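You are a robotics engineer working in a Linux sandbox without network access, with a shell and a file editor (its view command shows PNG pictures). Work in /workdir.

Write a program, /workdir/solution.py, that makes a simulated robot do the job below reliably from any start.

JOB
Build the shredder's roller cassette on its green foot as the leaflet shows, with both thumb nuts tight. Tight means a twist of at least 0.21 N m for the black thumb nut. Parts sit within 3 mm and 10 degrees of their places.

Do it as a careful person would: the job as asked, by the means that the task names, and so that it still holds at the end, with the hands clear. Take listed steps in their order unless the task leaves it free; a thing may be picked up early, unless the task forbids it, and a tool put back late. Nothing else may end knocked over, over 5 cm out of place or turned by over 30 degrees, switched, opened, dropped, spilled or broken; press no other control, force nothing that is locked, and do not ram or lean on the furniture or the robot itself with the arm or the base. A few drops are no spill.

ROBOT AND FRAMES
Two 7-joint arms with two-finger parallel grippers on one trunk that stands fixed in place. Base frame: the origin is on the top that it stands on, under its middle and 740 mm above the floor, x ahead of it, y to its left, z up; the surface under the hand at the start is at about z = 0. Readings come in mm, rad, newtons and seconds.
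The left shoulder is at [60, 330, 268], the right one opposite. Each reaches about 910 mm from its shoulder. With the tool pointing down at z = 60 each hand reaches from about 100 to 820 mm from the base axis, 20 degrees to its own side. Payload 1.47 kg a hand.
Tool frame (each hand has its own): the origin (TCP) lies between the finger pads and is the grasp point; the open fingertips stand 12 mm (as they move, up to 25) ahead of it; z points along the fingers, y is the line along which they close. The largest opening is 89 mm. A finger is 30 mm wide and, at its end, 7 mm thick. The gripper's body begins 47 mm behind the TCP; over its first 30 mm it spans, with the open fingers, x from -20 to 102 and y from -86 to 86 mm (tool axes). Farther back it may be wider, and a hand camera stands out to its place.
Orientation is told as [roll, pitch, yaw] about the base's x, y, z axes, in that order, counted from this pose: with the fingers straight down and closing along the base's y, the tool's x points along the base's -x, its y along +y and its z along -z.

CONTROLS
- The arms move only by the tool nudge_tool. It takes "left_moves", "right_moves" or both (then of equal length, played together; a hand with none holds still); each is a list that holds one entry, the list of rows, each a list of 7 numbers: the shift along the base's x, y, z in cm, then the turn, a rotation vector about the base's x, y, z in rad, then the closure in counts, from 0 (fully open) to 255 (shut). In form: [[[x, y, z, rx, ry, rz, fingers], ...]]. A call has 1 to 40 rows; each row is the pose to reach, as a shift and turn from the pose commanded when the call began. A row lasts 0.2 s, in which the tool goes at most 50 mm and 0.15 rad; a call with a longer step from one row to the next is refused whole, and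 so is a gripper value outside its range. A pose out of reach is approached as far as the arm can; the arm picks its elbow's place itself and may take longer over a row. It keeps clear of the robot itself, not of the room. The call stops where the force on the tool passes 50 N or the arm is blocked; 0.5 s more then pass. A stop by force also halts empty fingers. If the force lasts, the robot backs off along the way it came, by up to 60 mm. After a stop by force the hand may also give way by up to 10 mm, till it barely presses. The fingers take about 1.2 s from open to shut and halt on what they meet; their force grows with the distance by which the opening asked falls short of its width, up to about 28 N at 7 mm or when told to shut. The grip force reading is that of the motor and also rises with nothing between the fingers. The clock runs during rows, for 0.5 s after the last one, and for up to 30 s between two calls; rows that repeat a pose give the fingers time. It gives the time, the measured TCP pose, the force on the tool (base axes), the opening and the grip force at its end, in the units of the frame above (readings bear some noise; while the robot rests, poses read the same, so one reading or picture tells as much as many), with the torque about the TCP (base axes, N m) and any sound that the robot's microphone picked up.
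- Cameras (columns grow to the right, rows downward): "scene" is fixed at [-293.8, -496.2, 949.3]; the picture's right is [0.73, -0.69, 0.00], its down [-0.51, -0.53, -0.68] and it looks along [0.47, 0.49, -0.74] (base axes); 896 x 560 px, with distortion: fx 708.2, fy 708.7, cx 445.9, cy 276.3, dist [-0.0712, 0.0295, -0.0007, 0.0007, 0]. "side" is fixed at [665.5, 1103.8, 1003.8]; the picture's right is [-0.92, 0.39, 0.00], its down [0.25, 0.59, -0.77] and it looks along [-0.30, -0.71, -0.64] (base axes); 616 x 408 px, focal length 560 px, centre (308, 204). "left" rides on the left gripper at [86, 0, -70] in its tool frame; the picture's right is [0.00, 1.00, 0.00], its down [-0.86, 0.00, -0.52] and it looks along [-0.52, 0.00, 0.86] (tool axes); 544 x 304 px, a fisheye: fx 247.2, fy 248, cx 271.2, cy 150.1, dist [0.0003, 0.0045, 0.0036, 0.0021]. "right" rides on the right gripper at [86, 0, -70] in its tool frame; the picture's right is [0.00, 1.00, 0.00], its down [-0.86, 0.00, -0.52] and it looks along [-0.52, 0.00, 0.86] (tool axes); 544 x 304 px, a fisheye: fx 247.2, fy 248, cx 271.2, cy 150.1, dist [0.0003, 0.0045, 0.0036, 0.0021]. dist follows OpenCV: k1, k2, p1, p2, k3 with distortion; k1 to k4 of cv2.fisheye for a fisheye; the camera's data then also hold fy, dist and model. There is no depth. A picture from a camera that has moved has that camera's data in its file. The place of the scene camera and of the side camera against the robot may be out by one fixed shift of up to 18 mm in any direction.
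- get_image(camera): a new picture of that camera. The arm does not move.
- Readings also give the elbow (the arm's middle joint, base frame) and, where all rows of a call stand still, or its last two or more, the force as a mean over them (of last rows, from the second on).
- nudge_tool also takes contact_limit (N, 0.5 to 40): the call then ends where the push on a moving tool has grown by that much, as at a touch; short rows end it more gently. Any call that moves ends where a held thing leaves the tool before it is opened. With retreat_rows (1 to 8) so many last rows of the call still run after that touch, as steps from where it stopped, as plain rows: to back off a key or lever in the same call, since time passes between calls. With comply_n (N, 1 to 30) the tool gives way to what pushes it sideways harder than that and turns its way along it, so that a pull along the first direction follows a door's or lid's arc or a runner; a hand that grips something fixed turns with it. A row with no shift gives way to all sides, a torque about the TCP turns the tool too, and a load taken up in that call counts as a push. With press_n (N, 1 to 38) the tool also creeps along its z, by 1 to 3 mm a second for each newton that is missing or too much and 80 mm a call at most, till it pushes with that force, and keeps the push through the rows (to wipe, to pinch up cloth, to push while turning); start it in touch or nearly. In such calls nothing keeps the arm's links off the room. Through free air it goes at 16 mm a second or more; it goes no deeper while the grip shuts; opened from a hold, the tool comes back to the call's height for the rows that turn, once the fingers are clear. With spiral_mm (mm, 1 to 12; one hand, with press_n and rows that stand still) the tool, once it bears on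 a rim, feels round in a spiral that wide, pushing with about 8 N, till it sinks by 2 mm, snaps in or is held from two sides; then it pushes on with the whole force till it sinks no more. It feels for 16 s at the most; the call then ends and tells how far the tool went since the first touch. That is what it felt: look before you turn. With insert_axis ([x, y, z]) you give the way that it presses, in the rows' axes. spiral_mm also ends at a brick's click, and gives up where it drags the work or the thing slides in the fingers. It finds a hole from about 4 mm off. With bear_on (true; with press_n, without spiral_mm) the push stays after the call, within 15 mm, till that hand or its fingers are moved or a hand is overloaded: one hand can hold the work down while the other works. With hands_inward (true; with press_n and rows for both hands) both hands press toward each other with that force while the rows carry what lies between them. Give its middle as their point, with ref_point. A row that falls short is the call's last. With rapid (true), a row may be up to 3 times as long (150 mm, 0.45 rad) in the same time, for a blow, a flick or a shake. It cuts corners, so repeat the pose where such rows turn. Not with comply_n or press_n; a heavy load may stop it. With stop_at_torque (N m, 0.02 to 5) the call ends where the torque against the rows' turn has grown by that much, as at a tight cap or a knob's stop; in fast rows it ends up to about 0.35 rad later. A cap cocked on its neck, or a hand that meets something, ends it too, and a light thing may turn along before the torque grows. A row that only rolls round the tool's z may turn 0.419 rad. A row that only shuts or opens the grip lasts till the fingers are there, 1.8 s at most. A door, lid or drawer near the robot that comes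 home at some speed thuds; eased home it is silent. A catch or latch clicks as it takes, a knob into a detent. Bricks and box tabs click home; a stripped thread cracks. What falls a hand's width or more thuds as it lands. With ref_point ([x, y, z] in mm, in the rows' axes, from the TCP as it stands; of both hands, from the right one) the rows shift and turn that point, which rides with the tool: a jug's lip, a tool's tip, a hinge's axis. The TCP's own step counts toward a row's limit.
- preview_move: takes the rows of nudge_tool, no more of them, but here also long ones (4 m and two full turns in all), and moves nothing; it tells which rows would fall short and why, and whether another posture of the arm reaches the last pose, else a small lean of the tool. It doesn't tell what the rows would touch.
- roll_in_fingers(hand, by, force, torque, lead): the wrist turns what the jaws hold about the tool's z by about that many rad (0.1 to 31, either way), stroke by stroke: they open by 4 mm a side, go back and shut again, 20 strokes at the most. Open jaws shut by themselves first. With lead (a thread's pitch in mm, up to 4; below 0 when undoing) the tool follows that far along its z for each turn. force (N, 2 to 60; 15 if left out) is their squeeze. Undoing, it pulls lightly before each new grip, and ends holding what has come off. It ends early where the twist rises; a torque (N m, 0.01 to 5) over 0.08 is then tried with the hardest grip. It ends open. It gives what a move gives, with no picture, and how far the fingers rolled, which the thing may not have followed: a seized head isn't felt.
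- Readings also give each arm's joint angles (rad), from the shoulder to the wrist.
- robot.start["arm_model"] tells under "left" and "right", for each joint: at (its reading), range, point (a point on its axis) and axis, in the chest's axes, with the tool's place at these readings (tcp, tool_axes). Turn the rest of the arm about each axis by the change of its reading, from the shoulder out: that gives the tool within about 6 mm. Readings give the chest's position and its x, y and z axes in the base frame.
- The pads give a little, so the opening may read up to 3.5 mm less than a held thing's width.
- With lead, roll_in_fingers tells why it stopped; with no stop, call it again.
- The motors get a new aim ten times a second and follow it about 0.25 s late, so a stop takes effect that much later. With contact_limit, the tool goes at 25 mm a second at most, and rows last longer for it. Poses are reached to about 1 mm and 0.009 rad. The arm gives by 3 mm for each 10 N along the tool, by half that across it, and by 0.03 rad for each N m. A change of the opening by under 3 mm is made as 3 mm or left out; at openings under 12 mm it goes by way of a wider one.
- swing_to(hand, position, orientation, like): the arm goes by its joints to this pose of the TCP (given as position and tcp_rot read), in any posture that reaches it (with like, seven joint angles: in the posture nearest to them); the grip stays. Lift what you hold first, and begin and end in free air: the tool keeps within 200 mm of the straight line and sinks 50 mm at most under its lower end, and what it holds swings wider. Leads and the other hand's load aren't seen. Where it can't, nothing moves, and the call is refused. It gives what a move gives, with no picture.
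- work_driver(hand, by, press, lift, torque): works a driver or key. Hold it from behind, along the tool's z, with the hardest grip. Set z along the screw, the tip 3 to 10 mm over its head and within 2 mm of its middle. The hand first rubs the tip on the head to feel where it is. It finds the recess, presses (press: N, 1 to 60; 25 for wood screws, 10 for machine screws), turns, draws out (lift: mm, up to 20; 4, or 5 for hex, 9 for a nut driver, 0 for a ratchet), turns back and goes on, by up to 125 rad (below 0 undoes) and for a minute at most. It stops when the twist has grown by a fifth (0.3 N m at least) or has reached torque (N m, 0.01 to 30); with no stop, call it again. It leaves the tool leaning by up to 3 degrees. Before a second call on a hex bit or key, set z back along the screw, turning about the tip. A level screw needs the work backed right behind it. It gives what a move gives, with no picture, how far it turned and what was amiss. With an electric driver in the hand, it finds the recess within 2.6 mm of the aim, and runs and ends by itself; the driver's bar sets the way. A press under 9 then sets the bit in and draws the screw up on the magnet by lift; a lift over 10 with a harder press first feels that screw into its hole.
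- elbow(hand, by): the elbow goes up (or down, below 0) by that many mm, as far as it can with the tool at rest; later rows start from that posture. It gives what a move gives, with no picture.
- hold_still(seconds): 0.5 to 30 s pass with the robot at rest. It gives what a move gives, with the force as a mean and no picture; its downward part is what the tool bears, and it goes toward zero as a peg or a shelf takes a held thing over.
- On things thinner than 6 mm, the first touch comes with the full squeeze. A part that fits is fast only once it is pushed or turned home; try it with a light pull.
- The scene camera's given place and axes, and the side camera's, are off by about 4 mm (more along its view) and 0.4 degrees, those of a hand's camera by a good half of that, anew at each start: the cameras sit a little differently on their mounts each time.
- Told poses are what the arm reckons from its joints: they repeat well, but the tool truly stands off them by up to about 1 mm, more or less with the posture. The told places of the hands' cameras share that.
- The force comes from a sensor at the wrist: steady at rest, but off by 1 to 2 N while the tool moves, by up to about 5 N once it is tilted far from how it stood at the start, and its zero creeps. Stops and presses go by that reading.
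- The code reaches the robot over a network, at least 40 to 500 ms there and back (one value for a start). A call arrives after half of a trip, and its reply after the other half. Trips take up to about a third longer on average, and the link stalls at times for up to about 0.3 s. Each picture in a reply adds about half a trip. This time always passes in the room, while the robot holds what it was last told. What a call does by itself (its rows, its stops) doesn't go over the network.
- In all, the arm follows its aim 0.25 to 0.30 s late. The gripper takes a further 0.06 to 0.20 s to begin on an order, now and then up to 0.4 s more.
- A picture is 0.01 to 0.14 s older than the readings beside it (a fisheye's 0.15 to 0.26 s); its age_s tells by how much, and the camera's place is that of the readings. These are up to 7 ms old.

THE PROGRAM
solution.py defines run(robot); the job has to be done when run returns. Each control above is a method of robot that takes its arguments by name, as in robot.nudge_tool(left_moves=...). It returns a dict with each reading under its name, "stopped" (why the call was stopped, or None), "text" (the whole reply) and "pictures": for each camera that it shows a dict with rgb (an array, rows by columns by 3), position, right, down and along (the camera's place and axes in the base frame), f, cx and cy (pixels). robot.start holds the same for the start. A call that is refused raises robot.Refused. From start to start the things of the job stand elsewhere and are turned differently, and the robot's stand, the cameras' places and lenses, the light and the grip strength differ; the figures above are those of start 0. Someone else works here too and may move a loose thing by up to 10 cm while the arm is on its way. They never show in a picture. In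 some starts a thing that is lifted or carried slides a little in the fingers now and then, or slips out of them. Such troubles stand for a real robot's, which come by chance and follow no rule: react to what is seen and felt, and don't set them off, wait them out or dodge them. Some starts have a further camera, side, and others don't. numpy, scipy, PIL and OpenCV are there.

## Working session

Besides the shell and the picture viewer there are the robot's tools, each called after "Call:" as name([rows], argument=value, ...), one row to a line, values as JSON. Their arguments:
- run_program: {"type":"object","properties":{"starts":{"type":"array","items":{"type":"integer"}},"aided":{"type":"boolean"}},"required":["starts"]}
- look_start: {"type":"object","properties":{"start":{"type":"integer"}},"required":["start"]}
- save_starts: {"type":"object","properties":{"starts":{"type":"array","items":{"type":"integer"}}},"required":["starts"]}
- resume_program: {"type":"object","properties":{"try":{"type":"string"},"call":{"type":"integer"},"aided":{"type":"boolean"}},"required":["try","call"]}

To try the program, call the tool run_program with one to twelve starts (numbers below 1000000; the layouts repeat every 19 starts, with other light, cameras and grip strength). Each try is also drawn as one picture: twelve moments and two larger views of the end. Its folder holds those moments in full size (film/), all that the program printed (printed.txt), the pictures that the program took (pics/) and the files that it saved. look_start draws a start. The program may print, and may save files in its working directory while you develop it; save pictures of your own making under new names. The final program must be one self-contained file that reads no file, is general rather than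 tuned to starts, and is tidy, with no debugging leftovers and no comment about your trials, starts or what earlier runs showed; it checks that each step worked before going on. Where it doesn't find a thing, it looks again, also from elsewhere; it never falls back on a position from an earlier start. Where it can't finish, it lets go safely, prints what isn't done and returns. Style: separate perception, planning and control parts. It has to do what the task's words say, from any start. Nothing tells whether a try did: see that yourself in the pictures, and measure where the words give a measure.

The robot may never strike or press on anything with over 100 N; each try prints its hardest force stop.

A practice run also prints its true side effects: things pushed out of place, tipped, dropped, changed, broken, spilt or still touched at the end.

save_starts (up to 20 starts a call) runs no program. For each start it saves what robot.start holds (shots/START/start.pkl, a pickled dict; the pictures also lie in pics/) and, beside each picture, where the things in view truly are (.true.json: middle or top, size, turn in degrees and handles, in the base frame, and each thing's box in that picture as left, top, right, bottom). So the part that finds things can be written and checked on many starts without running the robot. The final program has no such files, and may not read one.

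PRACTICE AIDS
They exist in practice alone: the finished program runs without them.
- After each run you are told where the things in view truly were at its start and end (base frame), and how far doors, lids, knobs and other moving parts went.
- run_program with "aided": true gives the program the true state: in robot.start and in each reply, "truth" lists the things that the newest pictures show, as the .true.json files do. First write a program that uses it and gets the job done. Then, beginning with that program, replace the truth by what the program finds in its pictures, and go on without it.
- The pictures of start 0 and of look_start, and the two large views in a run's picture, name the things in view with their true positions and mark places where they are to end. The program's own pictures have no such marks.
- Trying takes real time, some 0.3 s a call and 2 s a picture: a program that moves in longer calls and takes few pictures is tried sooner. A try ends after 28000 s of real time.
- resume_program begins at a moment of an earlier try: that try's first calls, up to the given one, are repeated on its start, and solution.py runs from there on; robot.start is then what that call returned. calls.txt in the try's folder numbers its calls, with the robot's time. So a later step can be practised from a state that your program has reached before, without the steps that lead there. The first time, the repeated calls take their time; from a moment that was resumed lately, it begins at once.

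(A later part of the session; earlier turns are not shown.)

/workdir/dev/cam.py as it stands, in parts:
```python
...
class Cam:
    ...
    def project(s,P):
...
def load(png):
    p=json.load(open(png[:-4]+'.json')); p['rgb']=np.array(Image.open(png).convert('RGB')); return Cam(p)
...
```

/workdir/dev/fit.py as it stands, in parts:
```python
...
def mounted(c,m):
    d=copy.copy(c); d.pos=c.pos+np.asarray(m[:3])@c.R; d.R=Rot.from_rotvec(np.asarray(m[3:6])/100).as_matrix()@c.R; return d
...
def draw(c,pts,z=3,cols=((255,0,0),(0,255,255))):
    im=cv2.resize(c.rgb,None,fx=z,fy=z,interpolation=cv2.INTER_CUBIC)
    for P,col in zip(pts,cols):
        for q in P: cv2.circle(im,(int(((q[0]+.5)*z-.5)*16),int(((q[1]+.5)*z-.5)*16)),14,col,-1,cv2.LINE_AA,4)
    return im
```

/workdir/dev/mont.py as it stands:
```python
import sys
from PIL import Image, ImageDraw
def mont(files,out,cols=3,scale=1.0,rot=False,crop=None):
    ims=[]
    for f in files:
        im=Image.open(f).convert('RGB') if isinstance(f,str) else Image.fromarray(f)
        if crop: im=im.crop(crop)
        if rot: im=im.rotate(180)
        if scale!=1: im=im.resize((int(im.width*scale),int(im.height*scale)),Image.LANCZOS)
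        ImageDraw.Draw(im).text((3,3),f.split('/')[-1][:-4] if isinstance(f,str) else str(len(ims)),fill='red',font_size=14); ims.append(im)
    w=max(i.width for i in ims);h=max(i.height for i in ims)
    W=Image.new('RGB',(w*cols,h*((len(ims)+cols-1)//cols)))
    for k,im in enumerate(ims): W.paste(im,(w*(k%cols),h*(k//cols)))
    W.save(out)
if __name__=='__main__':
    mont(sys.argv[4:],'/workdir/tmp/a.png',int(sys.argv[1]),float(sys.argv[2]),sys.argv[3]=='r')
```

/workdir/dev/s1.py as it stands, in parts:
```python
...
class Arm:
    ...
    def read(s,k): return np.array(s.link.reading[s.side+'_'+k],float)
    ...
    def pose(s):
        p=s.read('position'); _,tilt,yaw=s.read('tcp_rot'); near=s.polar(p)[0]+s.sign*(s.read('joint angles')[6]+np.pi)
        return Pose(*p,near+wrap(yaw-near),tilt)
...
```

View /workdir/tmp/a.png

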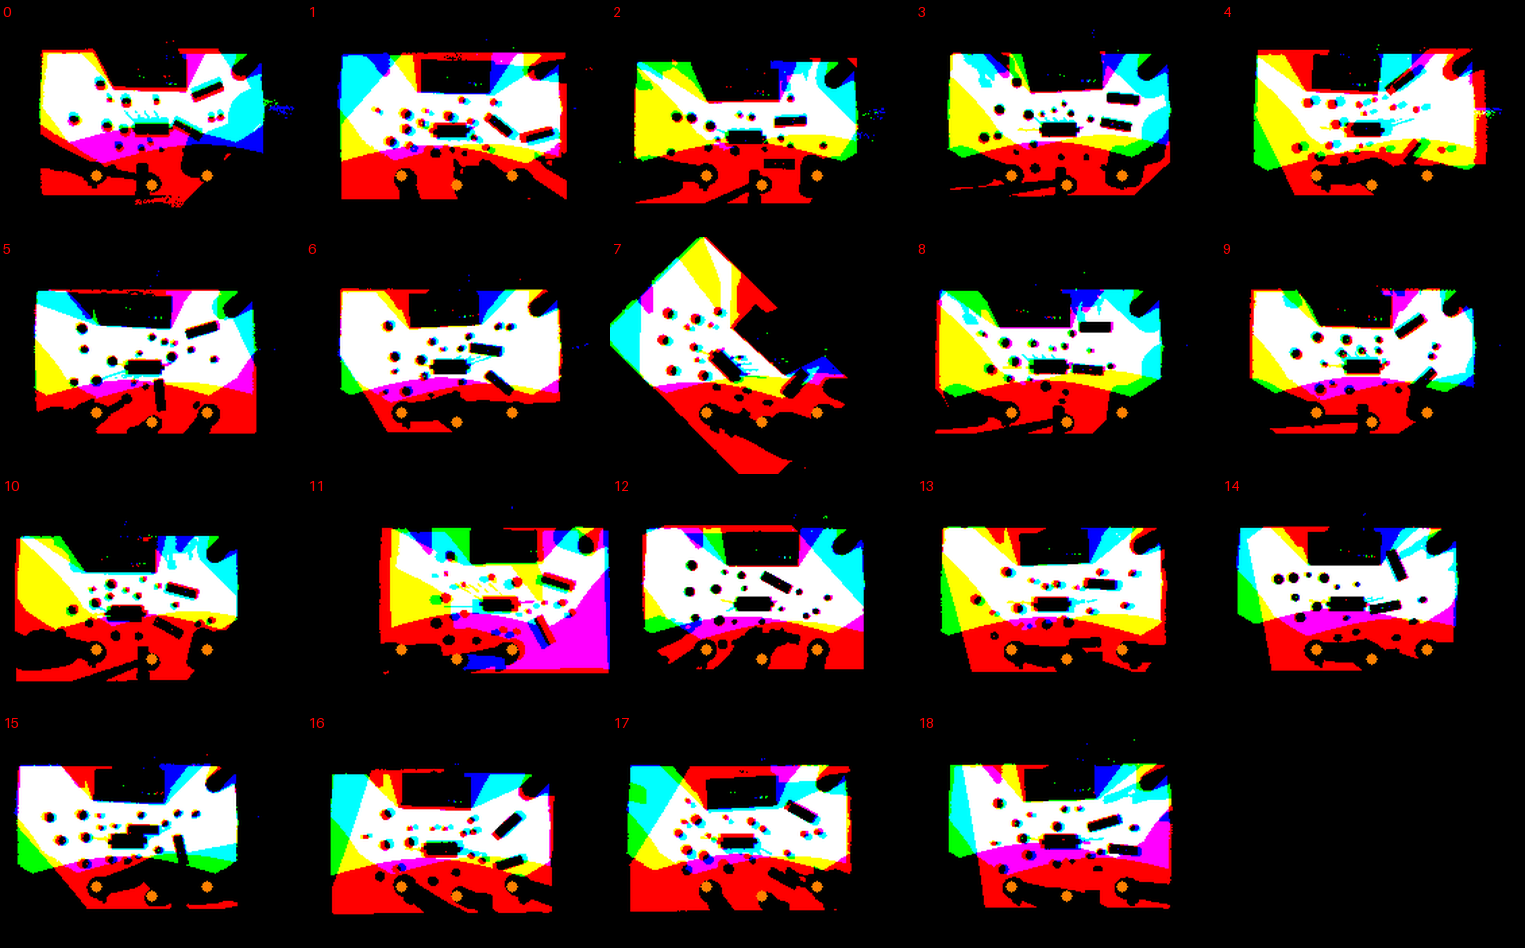

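```bash
cd /workdir; cat > src/0_head.py <<'E'
"""Builds the shredder's roller cassette on its green foot, as the leaflet shows.

The file has four parts: perception (pictures to poses), planning (poses to grasps and
paths), control (the arms) and the job, which strings them together. Units are mm, rad and N.
"""
import copy
from collections import namedtuple
from dataclasses import dataclass, field

import cv2
import numpy as np
from scipy.optimize import least_squares
from scipy.spatial.transform import Rotation

deg = np.radians

# ------------------------------------------------------------------ the parts and the leaflet

# width is the size across the jaws; a part with a length is a flat bar with four holes.
Kind = namedtuple("Kind", "name colour width length height bore hexagon")
GEAR = Kind("gear", "bright", 48.4, 0, 12, 12.6, True)
RING = Kind("ring", "bright", 55, 0, 11, 12.6, True)
SPACER = Kind("spacer", "blue", 29, 0, 11, 15, False)
BUSH = Kind("bush", "bronze", 24, 0, 18, 10.6, False)
NUT = Kind("thumb nut", "black", 28, 0, 18, 10, False)
COVER = Kind("gear cover", "black", 54, 180, 8, 15, False)
PLATE = Kind("end plate", "green", 50, 180, 10, 17, False)
KINDS = (GEAR, RING, SPACER, BUSH, NUT, COVER, PLATE)

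# The foot's frame: x runs away from the label, y to the left as seen from the label's side.
FOOT_HALF = np.array([39.4, 94.4])
FOOT_TOP = 18
SHAFT_Y, SHAFT_TOP = 22, 117.5
POST_Y, POST_TOP = 75, 121

# A seat: where along the foot a part goes, the height of its underside, and its turn there.
Seat = namedtuple("Seat", "kind y z turn")


def leaflet():
    """The seats in the order of the leaflet's steps."""
    flats = {SHAFT_Y: deg(30), -SHAFT_Y: deg(40)}
    seats = [Seat(GEAR, y, FOOT_TOP, flats[y]) for y in (SHAFT_Y, -SHAFT_Y)]
    seats.append(Seat(COVER, 0, 31, deg(90)))
    for layer in range(5):
        y, z = SHAFT_Y * (-1) ** layer, 39 + RING.height * layer
        seats += [Seat(RING, y, z, flats[y]), Seat(SPACER, -y, z, 0)]
    seats.append(Seat(PLATE, 0, 96, deg(90)))
    seats += [Seat(BUSH, y, 97, 0) for y in (SHAFT_Y, -SHAFT_Y)]
    return seats + [Seat(NUT, y, 106, 0) for y in (POST_Y, -POST_Y)]


# ------------------------------------------------------------------ geometry

# A pose of a hand: the TCP, the yaw, and the tilt about the closing line (camera up is positive).
Pose = namedtuple("Pose", "x y z yaw tilt")
TOOL_DOWN = np.diag([-1.0, 1.0, -1.0])
FULL_OPENING = 88.7


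def wrap(angle, period=2 * np.pi):
    return (angle + period / 2) % period - period / 2


def heading(angle):
    return np.stack([np.cos(angle), np.sin(angle)], -1)


def turned(points, yaw, tilt=0.0):
    return Rotation.from_euler("yz", [tilt, yaw]).apply(points)


def fingertip(opening):
    """How far ahead of the TCP the fingertips stand at this opening."""
    return np.sqrt(55 ** 2 - (opening / 2 - 8.9) ** 2) - 30.04


def finger_outline(opening):
    """Corners (y, z) of one finger and of its linkage in the tool frame, and their half-widths."""
    y, z = opening / 2, fingertip(opening)
    knee = (55.7 + 0.34 * opening, -36 - 0.36 * opening)
    return [([(y, z), (y + 7, z), (y + 7, z - 12), (y, z - 12)], 16),
            ([(y, z - 9), (y + 13, z - 9), (y + 14, z - 50), (y, z - 50)], 16),
            ([(y + 6, z - 36), (y + 24, z - 38), knee, (knee[0], knee[1] - 16), (20, -60)], 13)]
E
cat dev/x6.py | head -3; ls runs/007_start0/pics | grep png | tr '\n' ' '
cat > tmp/g.py <<'E'
import sys; sys.path.insert(0,'dev')
exec(open('src/0_head.py').read())
from fit import *
from mont import mont
import glob
f=sorted(glob.glob('runs/007_start0/pics/*_left.png'))[1:]
print(open('runs/007_start0/printed.txt').read()[:900])
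ims=[]
for p,yaw,w in zip(f,(0,-1.571,-1.571),(88.7,88.7,32.9)):
    c=mounted(load(p),[-2.56,.52,2.1,-.1,-.32,.51]); pts=[]
    for poly,hx in finger_outline(w):
        poly=np.array(poly)
        for a,b in zip(poly,np.roll(poly,1,0)):
            for u in np.linspace(0,1,12):
                q=a+(b-a)*u
                pts+=[(x,s*q[0],q[1]) for x in (-hx,hx) for s in (1,-1)]
    P=turned(np.array(pts)@TOOL_DOWN,yaw)+[329,-150.8,300]
    ims.append(draw(c,[c.project(P)],3)[::-1,::-1][200:800,500:1100].copy())
for p,w in (('runs/004_start0/pics/040_left.png',47.9),('runs/002_start0/pics/048_left.png',88.7)):
    c0=load(p); c=mounted(c0,[-2.56,.52,2.1,-.1,-.32,.51]); pts=[]
    T=np.array([[0,1,0],[-.856,0,-.517],[-.517,0,.856]]); A=c0.R.T@T; tcp=c0.pos-A@[85.5,0,-70]
    for poly,hx in finger_outline(w):
        poly=np.array(poly)
        for a,b in zip(poly,np.roll(poly,1,0)):
            for u in np.linspace(0,1,12):
                q=a+(b-a)*u
                pts+=[(x,s*q[0],q[1]) for x in (-hx,hx) for s in (1,-1)]
    ims.append(draw(c,[c.project(np.array(pts)@A.T+tcp)],2)[::-1,::-1][:400].copy())
mont(ims[:3],'tmp/b.png',3,0.7); mont([np.array(Image.open('tmp/b.png'))]+ims[3:],'tmp/a.png',1)
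E
python3 tmp/g.py
```

```text
def run(robot):
    L=Arm(robot,'left'); Rr=Arm(robot,'right')
    Rr.go([330,-150,300],rpy(0,0,0)); L.last=Rr.last
000_left.png 000_right.png 000_scene.png 000_side.png 010_left.png 014_left.png 017_left.png 018_scene.png  t 12.8 [329.7, 130.0, 329.8] [0.003, -0.899, -1.575] F [0.6, 0.9, 1.3] T [0.06, 0.06, -0.08] op 88.7 0.0 q [-0.335, -0.757, 0.284, 2.571, 1.08, 1.545, 1.258] None []
 t 14.6 [330.3, -149.5, 300.0] [0.0, 0.0, 0.0] F [0.0, 0.1, -0.1] T [-0.02, -0.01, 0.0] op 88.7 0.1 q [1.424, -0.686, -0.62, 2.304, -0.379, 1.435, -2.168] None []
 t 18.9 [329.6, -149.8, 300.1] [-0.002, 0.0, -1.574] F [-0.1, 0.1, 0.2] T [-0.02, -0.02, 0.0] op 88.7 0.2 q [1.026, -0.567, -0.34, 2.32, -0.183, 1.368, -0.792] None []
 t 21.4 [330.3, -150.5, 299.9] [-0.002, -0.002, -1.565] F [0.2, 0.4, 0.4] T [-0.06, 0.02, 0.01] op 32.8 0.0 q [1.026, -0.567, -0.342, 2.318, -0.185, 1.368, -0.803] None []
```

View /workdir/tmp/a.png

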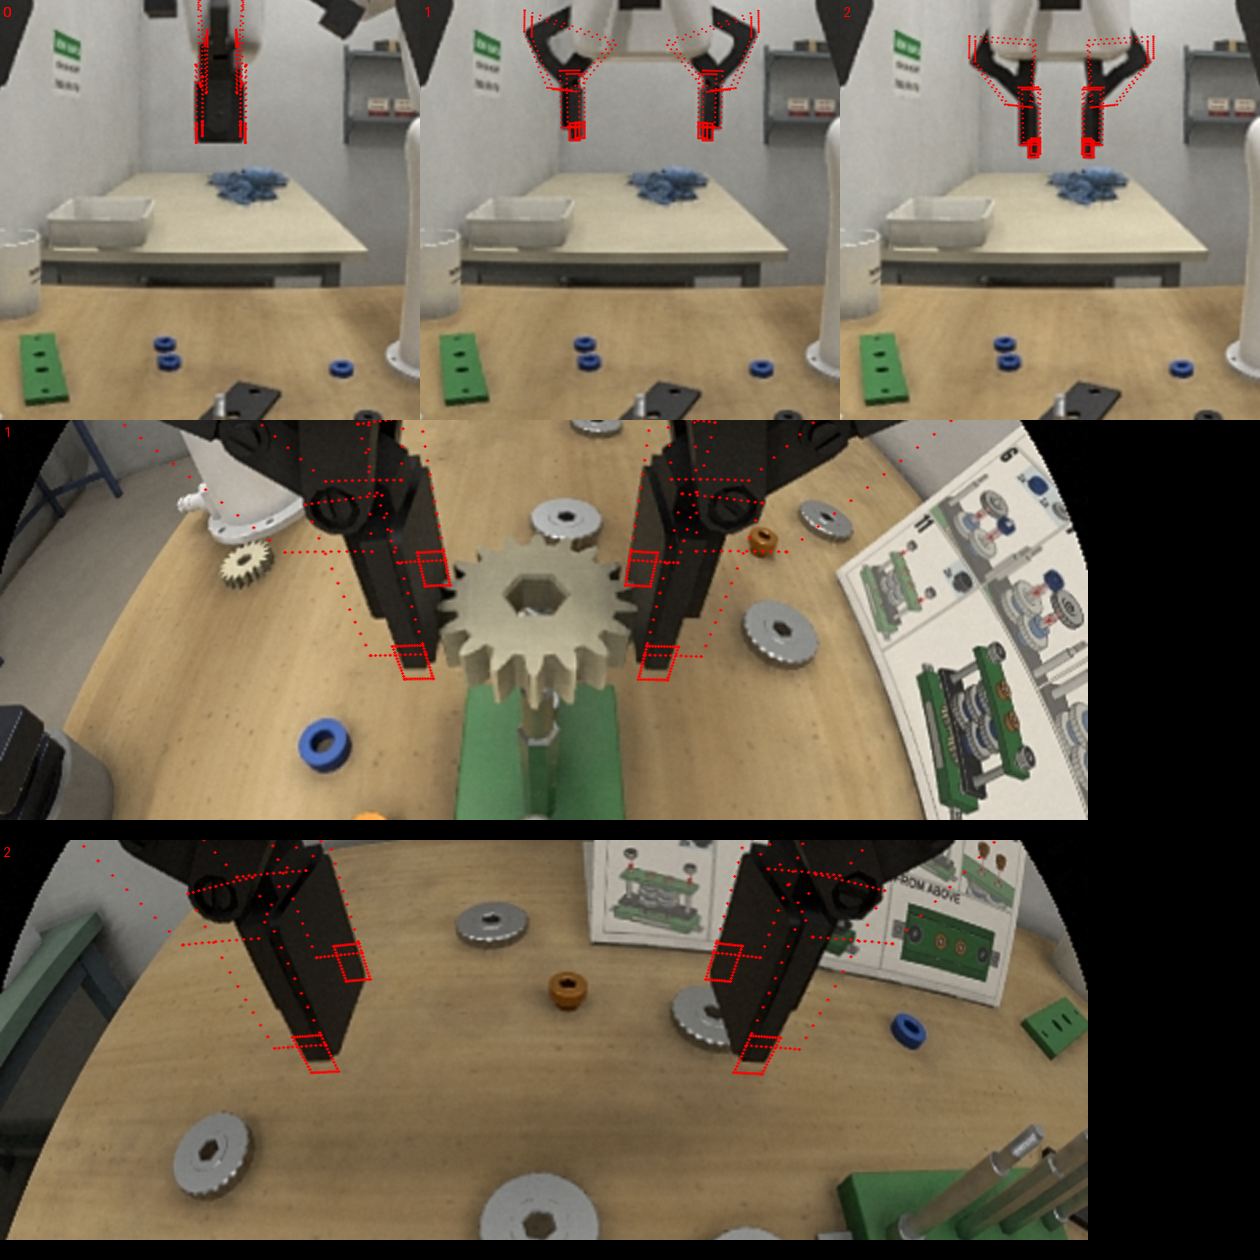

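```bash
cd /workdir; cat > src/1_picture.py <<'E'


# ================================================================== PERCEPTION

class Picture:
    """A colour picture with the model of its camera, placed in the base frame."""

    def __init__(self, data):
        self.rgb = np.asarray(data["rgb"])
        self.smooth = cv2.GaussianBlur(self.rgb.astype(np.float32), (0, 0), 0.6)
        self.size = np.array(self.rgb.shape[1::-1])
        self.position = np.array(data["position"], float)
        self.axes = Rotation.from_matrix([data["right"], data["down"], data["along"]]).as_matrix()
        self.focal = np.array([data["f"], data.get("fy", data["f"])])
        self.centre = np.array([data["cx"], data["cy"]])
        self.fisheye = data.get("model") == "fisheye"
        self.dist = np.array(data.get("dist", [0, 0]), float)
        self.usable = np.ones(self.rgb.shape[:2], np.uint8)

    def remounted(self, error):
        """The same picture from a camera shifted (mm) and turned (0.01 rad) in its own axes."""
        other = copy.copy(self)
        other.position = self.position + error[:3] @ self.axes
        other.axes = Rotation.from_rotvec(error[3:] / 100).as_matrix() @ self.axes
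        return other

    def project(self, points):
        local = (points - self.position) @ self.axes.T
        side = np.hypot(local[..., 0], local[..., 1]) + 1e-9
        angle = np.arctan2(side, local[..., 2])
        if self.fisheye:
            radius = angle * np.polyval([*self.dist[::-1], 1], angle ** 2)
        else:
            radius = np.tan(np.minimum(angle, 1.0))
            radius = radius * np.polyval([self.dist[1], self.dist[0], 1], radius ** 2)
        return self.centre + self.focal * local[..., :2] * (radius / side)[..., None]

    def sample(self, layer, pixels, method=cv2.INTER_LINEAR):
        """Values of a picture-sized layer at these pixels; zero outside the picture."""
        grid = pixels.reshape(len(pixels), -1, 2).astype(np.float32)
        return cv2.remap(layer, grid, None, method).reshape(pixels.shape[:-1] + layer.shape[2:])

    def shows(self, points):
        return self.sample(self.usable, self.project(points), cv2.INTER_NEAREST) > 0

    def hide(self, points, margin):
        """Marks the outline of a convex body as unusable."""
        outline = cv2.convexHull(self.project(points).round().astype(np.int32))
        cv2.fillConvexPoly(self.usable, outline, 0)
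        cv2.polylines(self.usable, [outline], True, 0, 2 * margin + 1)

    def hide_hand(self, pose, opening):
        """Marks the fingers and the dark corners of the lens as unusable."""
        rows, columns = np.indices(self.usable.shape)
        self.usable[np.hypot(columns - self.centre[0], rows - self.centre[1]) > 1.05 * self.focal[0]] = 0
        for corners, half in finger_outline(opening):
            for side in (1, -1):
                body = np.array([(x, side * y, z) for y, z in corners for x in (-half, half)])
                self.hide(turned(body @ TOOL_DOWN, pose.yaw, pose.tilt) + pose[:3], 2)

    def tones(self):
        """Per pixel: redness, blueness and brightness, as logarithms."""
        red, green, blue = np.log(self.smooth + 4).transpose(2, 0, 1)
        return np.dstack([red - green, blue - green, green])


def ground_grid(low, high, cell, height=0.0):
    x, y = np.meshgrid(np.arange(low[0], high[0], cell), np.arange(low[1], high[1], cell), indexing="ij")
    return np.dstack([x, y, np.full(x.shape, height)])


def wood_tone(picture):
    """The tone of the bench top for this camera, from the stretch in front of the robot."""
    grid = ground_grid((100, -700), (600, 700), 10)
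    tones = picture.sample(picture.tones(), picture.project(grid))[picture.shows(grid)]
    return np.median(tones[(tones[:, 0] > 0) & (tones[:, 1] < -0.12) & (tones[:, 2] > 4)], axis=0)


def wood_mask(tones, wood):
    return (abs(tones[..., 0] - wood[0]) < 0.07) & (abs(tones[..., 1] - wood[1]) < 0.11)


def find_wall(pictures):
    """The bench's far edge, where the wall stands: its outward normal and its distance."""
    grid = ground_grid((-400, -1100), (1200, 1100), 8)
    seen = np.zeros(grid.shape[:2], np.uint8)
    for picture in pictures:
        wood = wood_mask(picture.tones(), wood_tone(picture)) * picture.usable
        wood = picture.sample(wood, picture.project(grid), cv2.INTER_NEAREST)
        seen |= cv2.morphologyEx(wood, cv2.MORPH_OPEN, np.ones((5, 5)))
    _, labels, stats, _ = cv2.connectedComponentsWithStats(seen)
    top = grid[labels == 1 + stats[1:, cv2.CC_STAT_AREA].argmax()][:, :2]
    normals = heading(deg(np.arange(-60, 60.0)))
    depth = top @ normals.T
    edge = np.percentile(depth, 99.8, axis=0)
    best = (depth > edge - 30).sum(0).argmax()
    return normals[best], edge[best]
E
cat > tmp/w.py <<'E'
import pickle
exec(open('src/0_head.py').read()+open('src/1_picture.py').read())
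for i in range(19):
    s=pickle.load(open(f'shots/{i}/start.pkl','rb')); P=[Picture(s['pictures'][n]) for n in ('scene','left','right')]
    for p,a in zip(P[1:],('left','right')): p.hide_hand(Pose(*s[a+'_position'],0,0),88.7)
    o=[]
    for Q in (P,P[1:]):
        n,d=find_wall(Q); o+=[round(np.degrees(np.arctan2(n[1],n[0]))),round(d)]
    print(i,o,end='; ')
E
time python3 tmp/w.py
```

```text
0 [0, 808, 0, 784]; 1 [1, 792, 0, 784]; 2 [0, 736, 0, 736]; 3 [1, 787, 1, 786]; 4 [1, 810, 1, 785]; 5 [0, 784, 0, 784]; 6 [-1, 789, 0, 784]; 7 [44, 1055, 45, 1055]; 8 [0, 784, -1, 793]; 9 [0, 792, 0, 784]; 10 [1, 739, 1, 740]; 11 [0, 784, 1, 778]; 12 [-1, 786, 0, 776]; 13 [0, 784, 0, 784]; 14 [0, 784, -1, 782]; 15 [0, 784, 0, 784]; 16 [-1, 738, 0, 728]; 17 [-1, 782, -1, 781]; 18 [0, 784, 0, 784]; 
real	0m5.231s
user	0m5.869s
sys	0m0.361s
```

```bash
cd /workdir; python3 - <<'E'
s=open('src/1_picture.py').read()
s=s[:s.index('def find_wall')]+'''def find_walls(pictures):
    """How far the bench reaches in the directions ahead, where a wall may stand at its edge."""
    grid = ground_grid((-400, -1100), (1200, 1100), 8)
    seen = np.zeros(grid.shape[:2], np.uint8)
    for picture in pictures:
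        wood = wood_mask(picture.tones(), wood_tone(picture)) * picture.usable
        wood = picture.sample(wood, picture.project(grid), cv2.INTER_NEAREST)
        seen |= cv2.morphologyEx(wood, cv2.MORPH_OPEN, np.ones((5, 5)))
    _, labels, stats, _ = cv2.connectedComponentsWithStats(seen)
    top = grid[labels == 1 + stats[1:, cv2.CC_STAT_AREA].argmax()][:, :2]
    normals = heading(deg(np.arange(-60, 61, 3)))
    return normals, (top @ normals.T).max(0)
'''
open('src/1_picture.py','w').write(s)
E
cat > src/5_control.py <<'E'


# ================================================================== CONTROL

class Link:
    """The robot, together with its newest readings."""

    def __init__(self, robot):
        self.robot = robot
        self.reading = robot.start

    def call(self, control, **arguments):
        self.reading = getattr(self.robot, control)(**arguments)
        return self.reading["stopped"]


class Arm:
    """One arm with its gripper and its hand camera."""

    def __init__(self, link, side):
        self.link, self.side = link, side
        self.sign = 1 if side == "left" else -1
        self.base = np.array(link.reading["arm_model"][side]["point"][0][:2])
        self.closure = 0.0
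        self.mount = np.zeros(6)
        self.wood = wood_tone(self.picture(link.reading["pictures"][side]))
        self.foot = None

    def read(self, name):
        return np.array(self.link.reading[f"{self.side}_{name}"], float)

    @property
    def pose(self):
        """The measured pose, with the yaw counted on through full turns as the wrist has them."""
        position, (_, tilt, yaw) = self.read("position"), self.read("tcp_rot")
        wrist = polar(self.base, position)[0] + self.sign * (self.read("joint angles")[6] + np.pi)
        return Pose(*position, wrist + wrap(yaw - wrist), tilt)

    def picture(self, data):
        picture = Picture(data).remounted(self.mount)
        picture.hide_hand(self.pose, self.read("opening"))
        return picture

    def look(self):
        return self.picture(self.link.robot.get_image(camera=self.side)["pictures"][self.side])

    def rows(self, poses, origin=None):
        """The rows that lead through these poses, from the measured pose or from a given one."""
        poses = np.array(poses)
        position, turn = self.read("position"), Rotation.from_euler("xyz", self.read("tcp_rot"))
        if origin is not None:
            position, turn = origin[:3], Rotation.from_euler("yz", origin[[4, 3]])
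        turns = Rotation.from_euler("yz", poses[:, [4, 3]]) * turn.inv()
        return np.c_[(poses[:, :3] - position) / 10, turns.as_rotvec(), np.full(len(poses), self.closure)]

    def play(self, rows, **guards):
        return self.link.call("nudge_tool", **{f"{self.side}_moves": [np.asarray(rows).tolist()]}, **guards)

    def follow(self, poses, **guards):
        """Goes through the poses and tells why it stopped early, if it did."""
        for first in range(0, len(poses), 20):
            stopped = self.play(self.rows(poses[first:first + 20], poses[first - 1] if first else None), **guards)
            if stopped:
                return stopped
        return None
E
cat > tmp/plan0.py <<'E'

def polar(base, point):
    x, y = np.subtract(point[:2], base)
    return np.arctan2(y, x), np.hypot(x, y)

def eased(length):
    count = int(np.ceil(length)) + 2
    speeds = np.minimum(np.minimum(np.arange(1, count + 1), np.arange(count, 0, -1)), 3)
    return np.append(np.cumsum(speeds) / speeds.sum(), 1)[:, None]

def arc(base, start, goal):
    a, b = (np.array([*polar(base, p), *p[2:]]) for p in (start, goal))
    d = b - a
    q = a + d * eased(max(np.linalg.norm([d[0] * max(a[1], b[1]), d[1], d[2]]) / 45, np.hypot(d[3], d[4]) / 0.14))
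    return np.c_[base + q[:, 1:2] * heading(q[:, 0]), q[:, 2:]]
E
cat > dev/s2.py <<'E'

import pickle
def run(robot):
    K=Link(robot); A=[Arm(K,s) for s in ('left','right')]; shots=[]
    N,Dd=find_walls([Picture(robot.start['pictures']['scene'])]+[a.picture(robot.start['pictures'][a.side]) for a in A])
    def at(a,psi,r,z,rel,tilt):
        p=a.sign*deg(psi); return Pose(*(a.base+r*heading(p)),z,p+a.sign*deg(rel),tilt)
    def ok(a,p): return (Dd-arc(a.base,a.pose,p)[:,:2]@N.T).min()>170
    def go(a,p):
        s=a.follow(arc(a.base,a.pose,p))
        if s or np.linalg.norm(a.read('position')-p[:3])>5: print('SHORT',s,np.round(p),a.pose)
    def park(a):
        for psi in range(55,-60,-10):
            for r in (400,300):
                p=at(a,psi,r,340 if r>350 else 420,180,0.1)
                if ok(a,p): go(a,p); print('park',a.side,psi,r); return
    park(A[1])
    for a in A:
        for psi,tilt in [(p,0.65) for p in (55,15,-25,-65)]+[(p,0.1) for p in (-65,-25,15,55)]:
            p=at(a,psi,400,340,180,tilt)
            if not ok(a,p) or np.linalg.norm(A[a is A[0]].read('position')[:2]-p[:2])<300: continue
            go(a,p); r=robot.get_image(camera=a.side)
            shots.append(dict(side=a.side,pic=r['pictures'][a.side],pose=tuple(a.pose),opening=a.read('opening')))
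    pickle.dump(dict(shots=shots,start=robot.start),open('shots.pkl','wb'))
E
cat src/0_head.py src/1_picture.py tmp/plan0.py src/5_control.py dev/s2.py > solution.py
```

```text
(no output)
```

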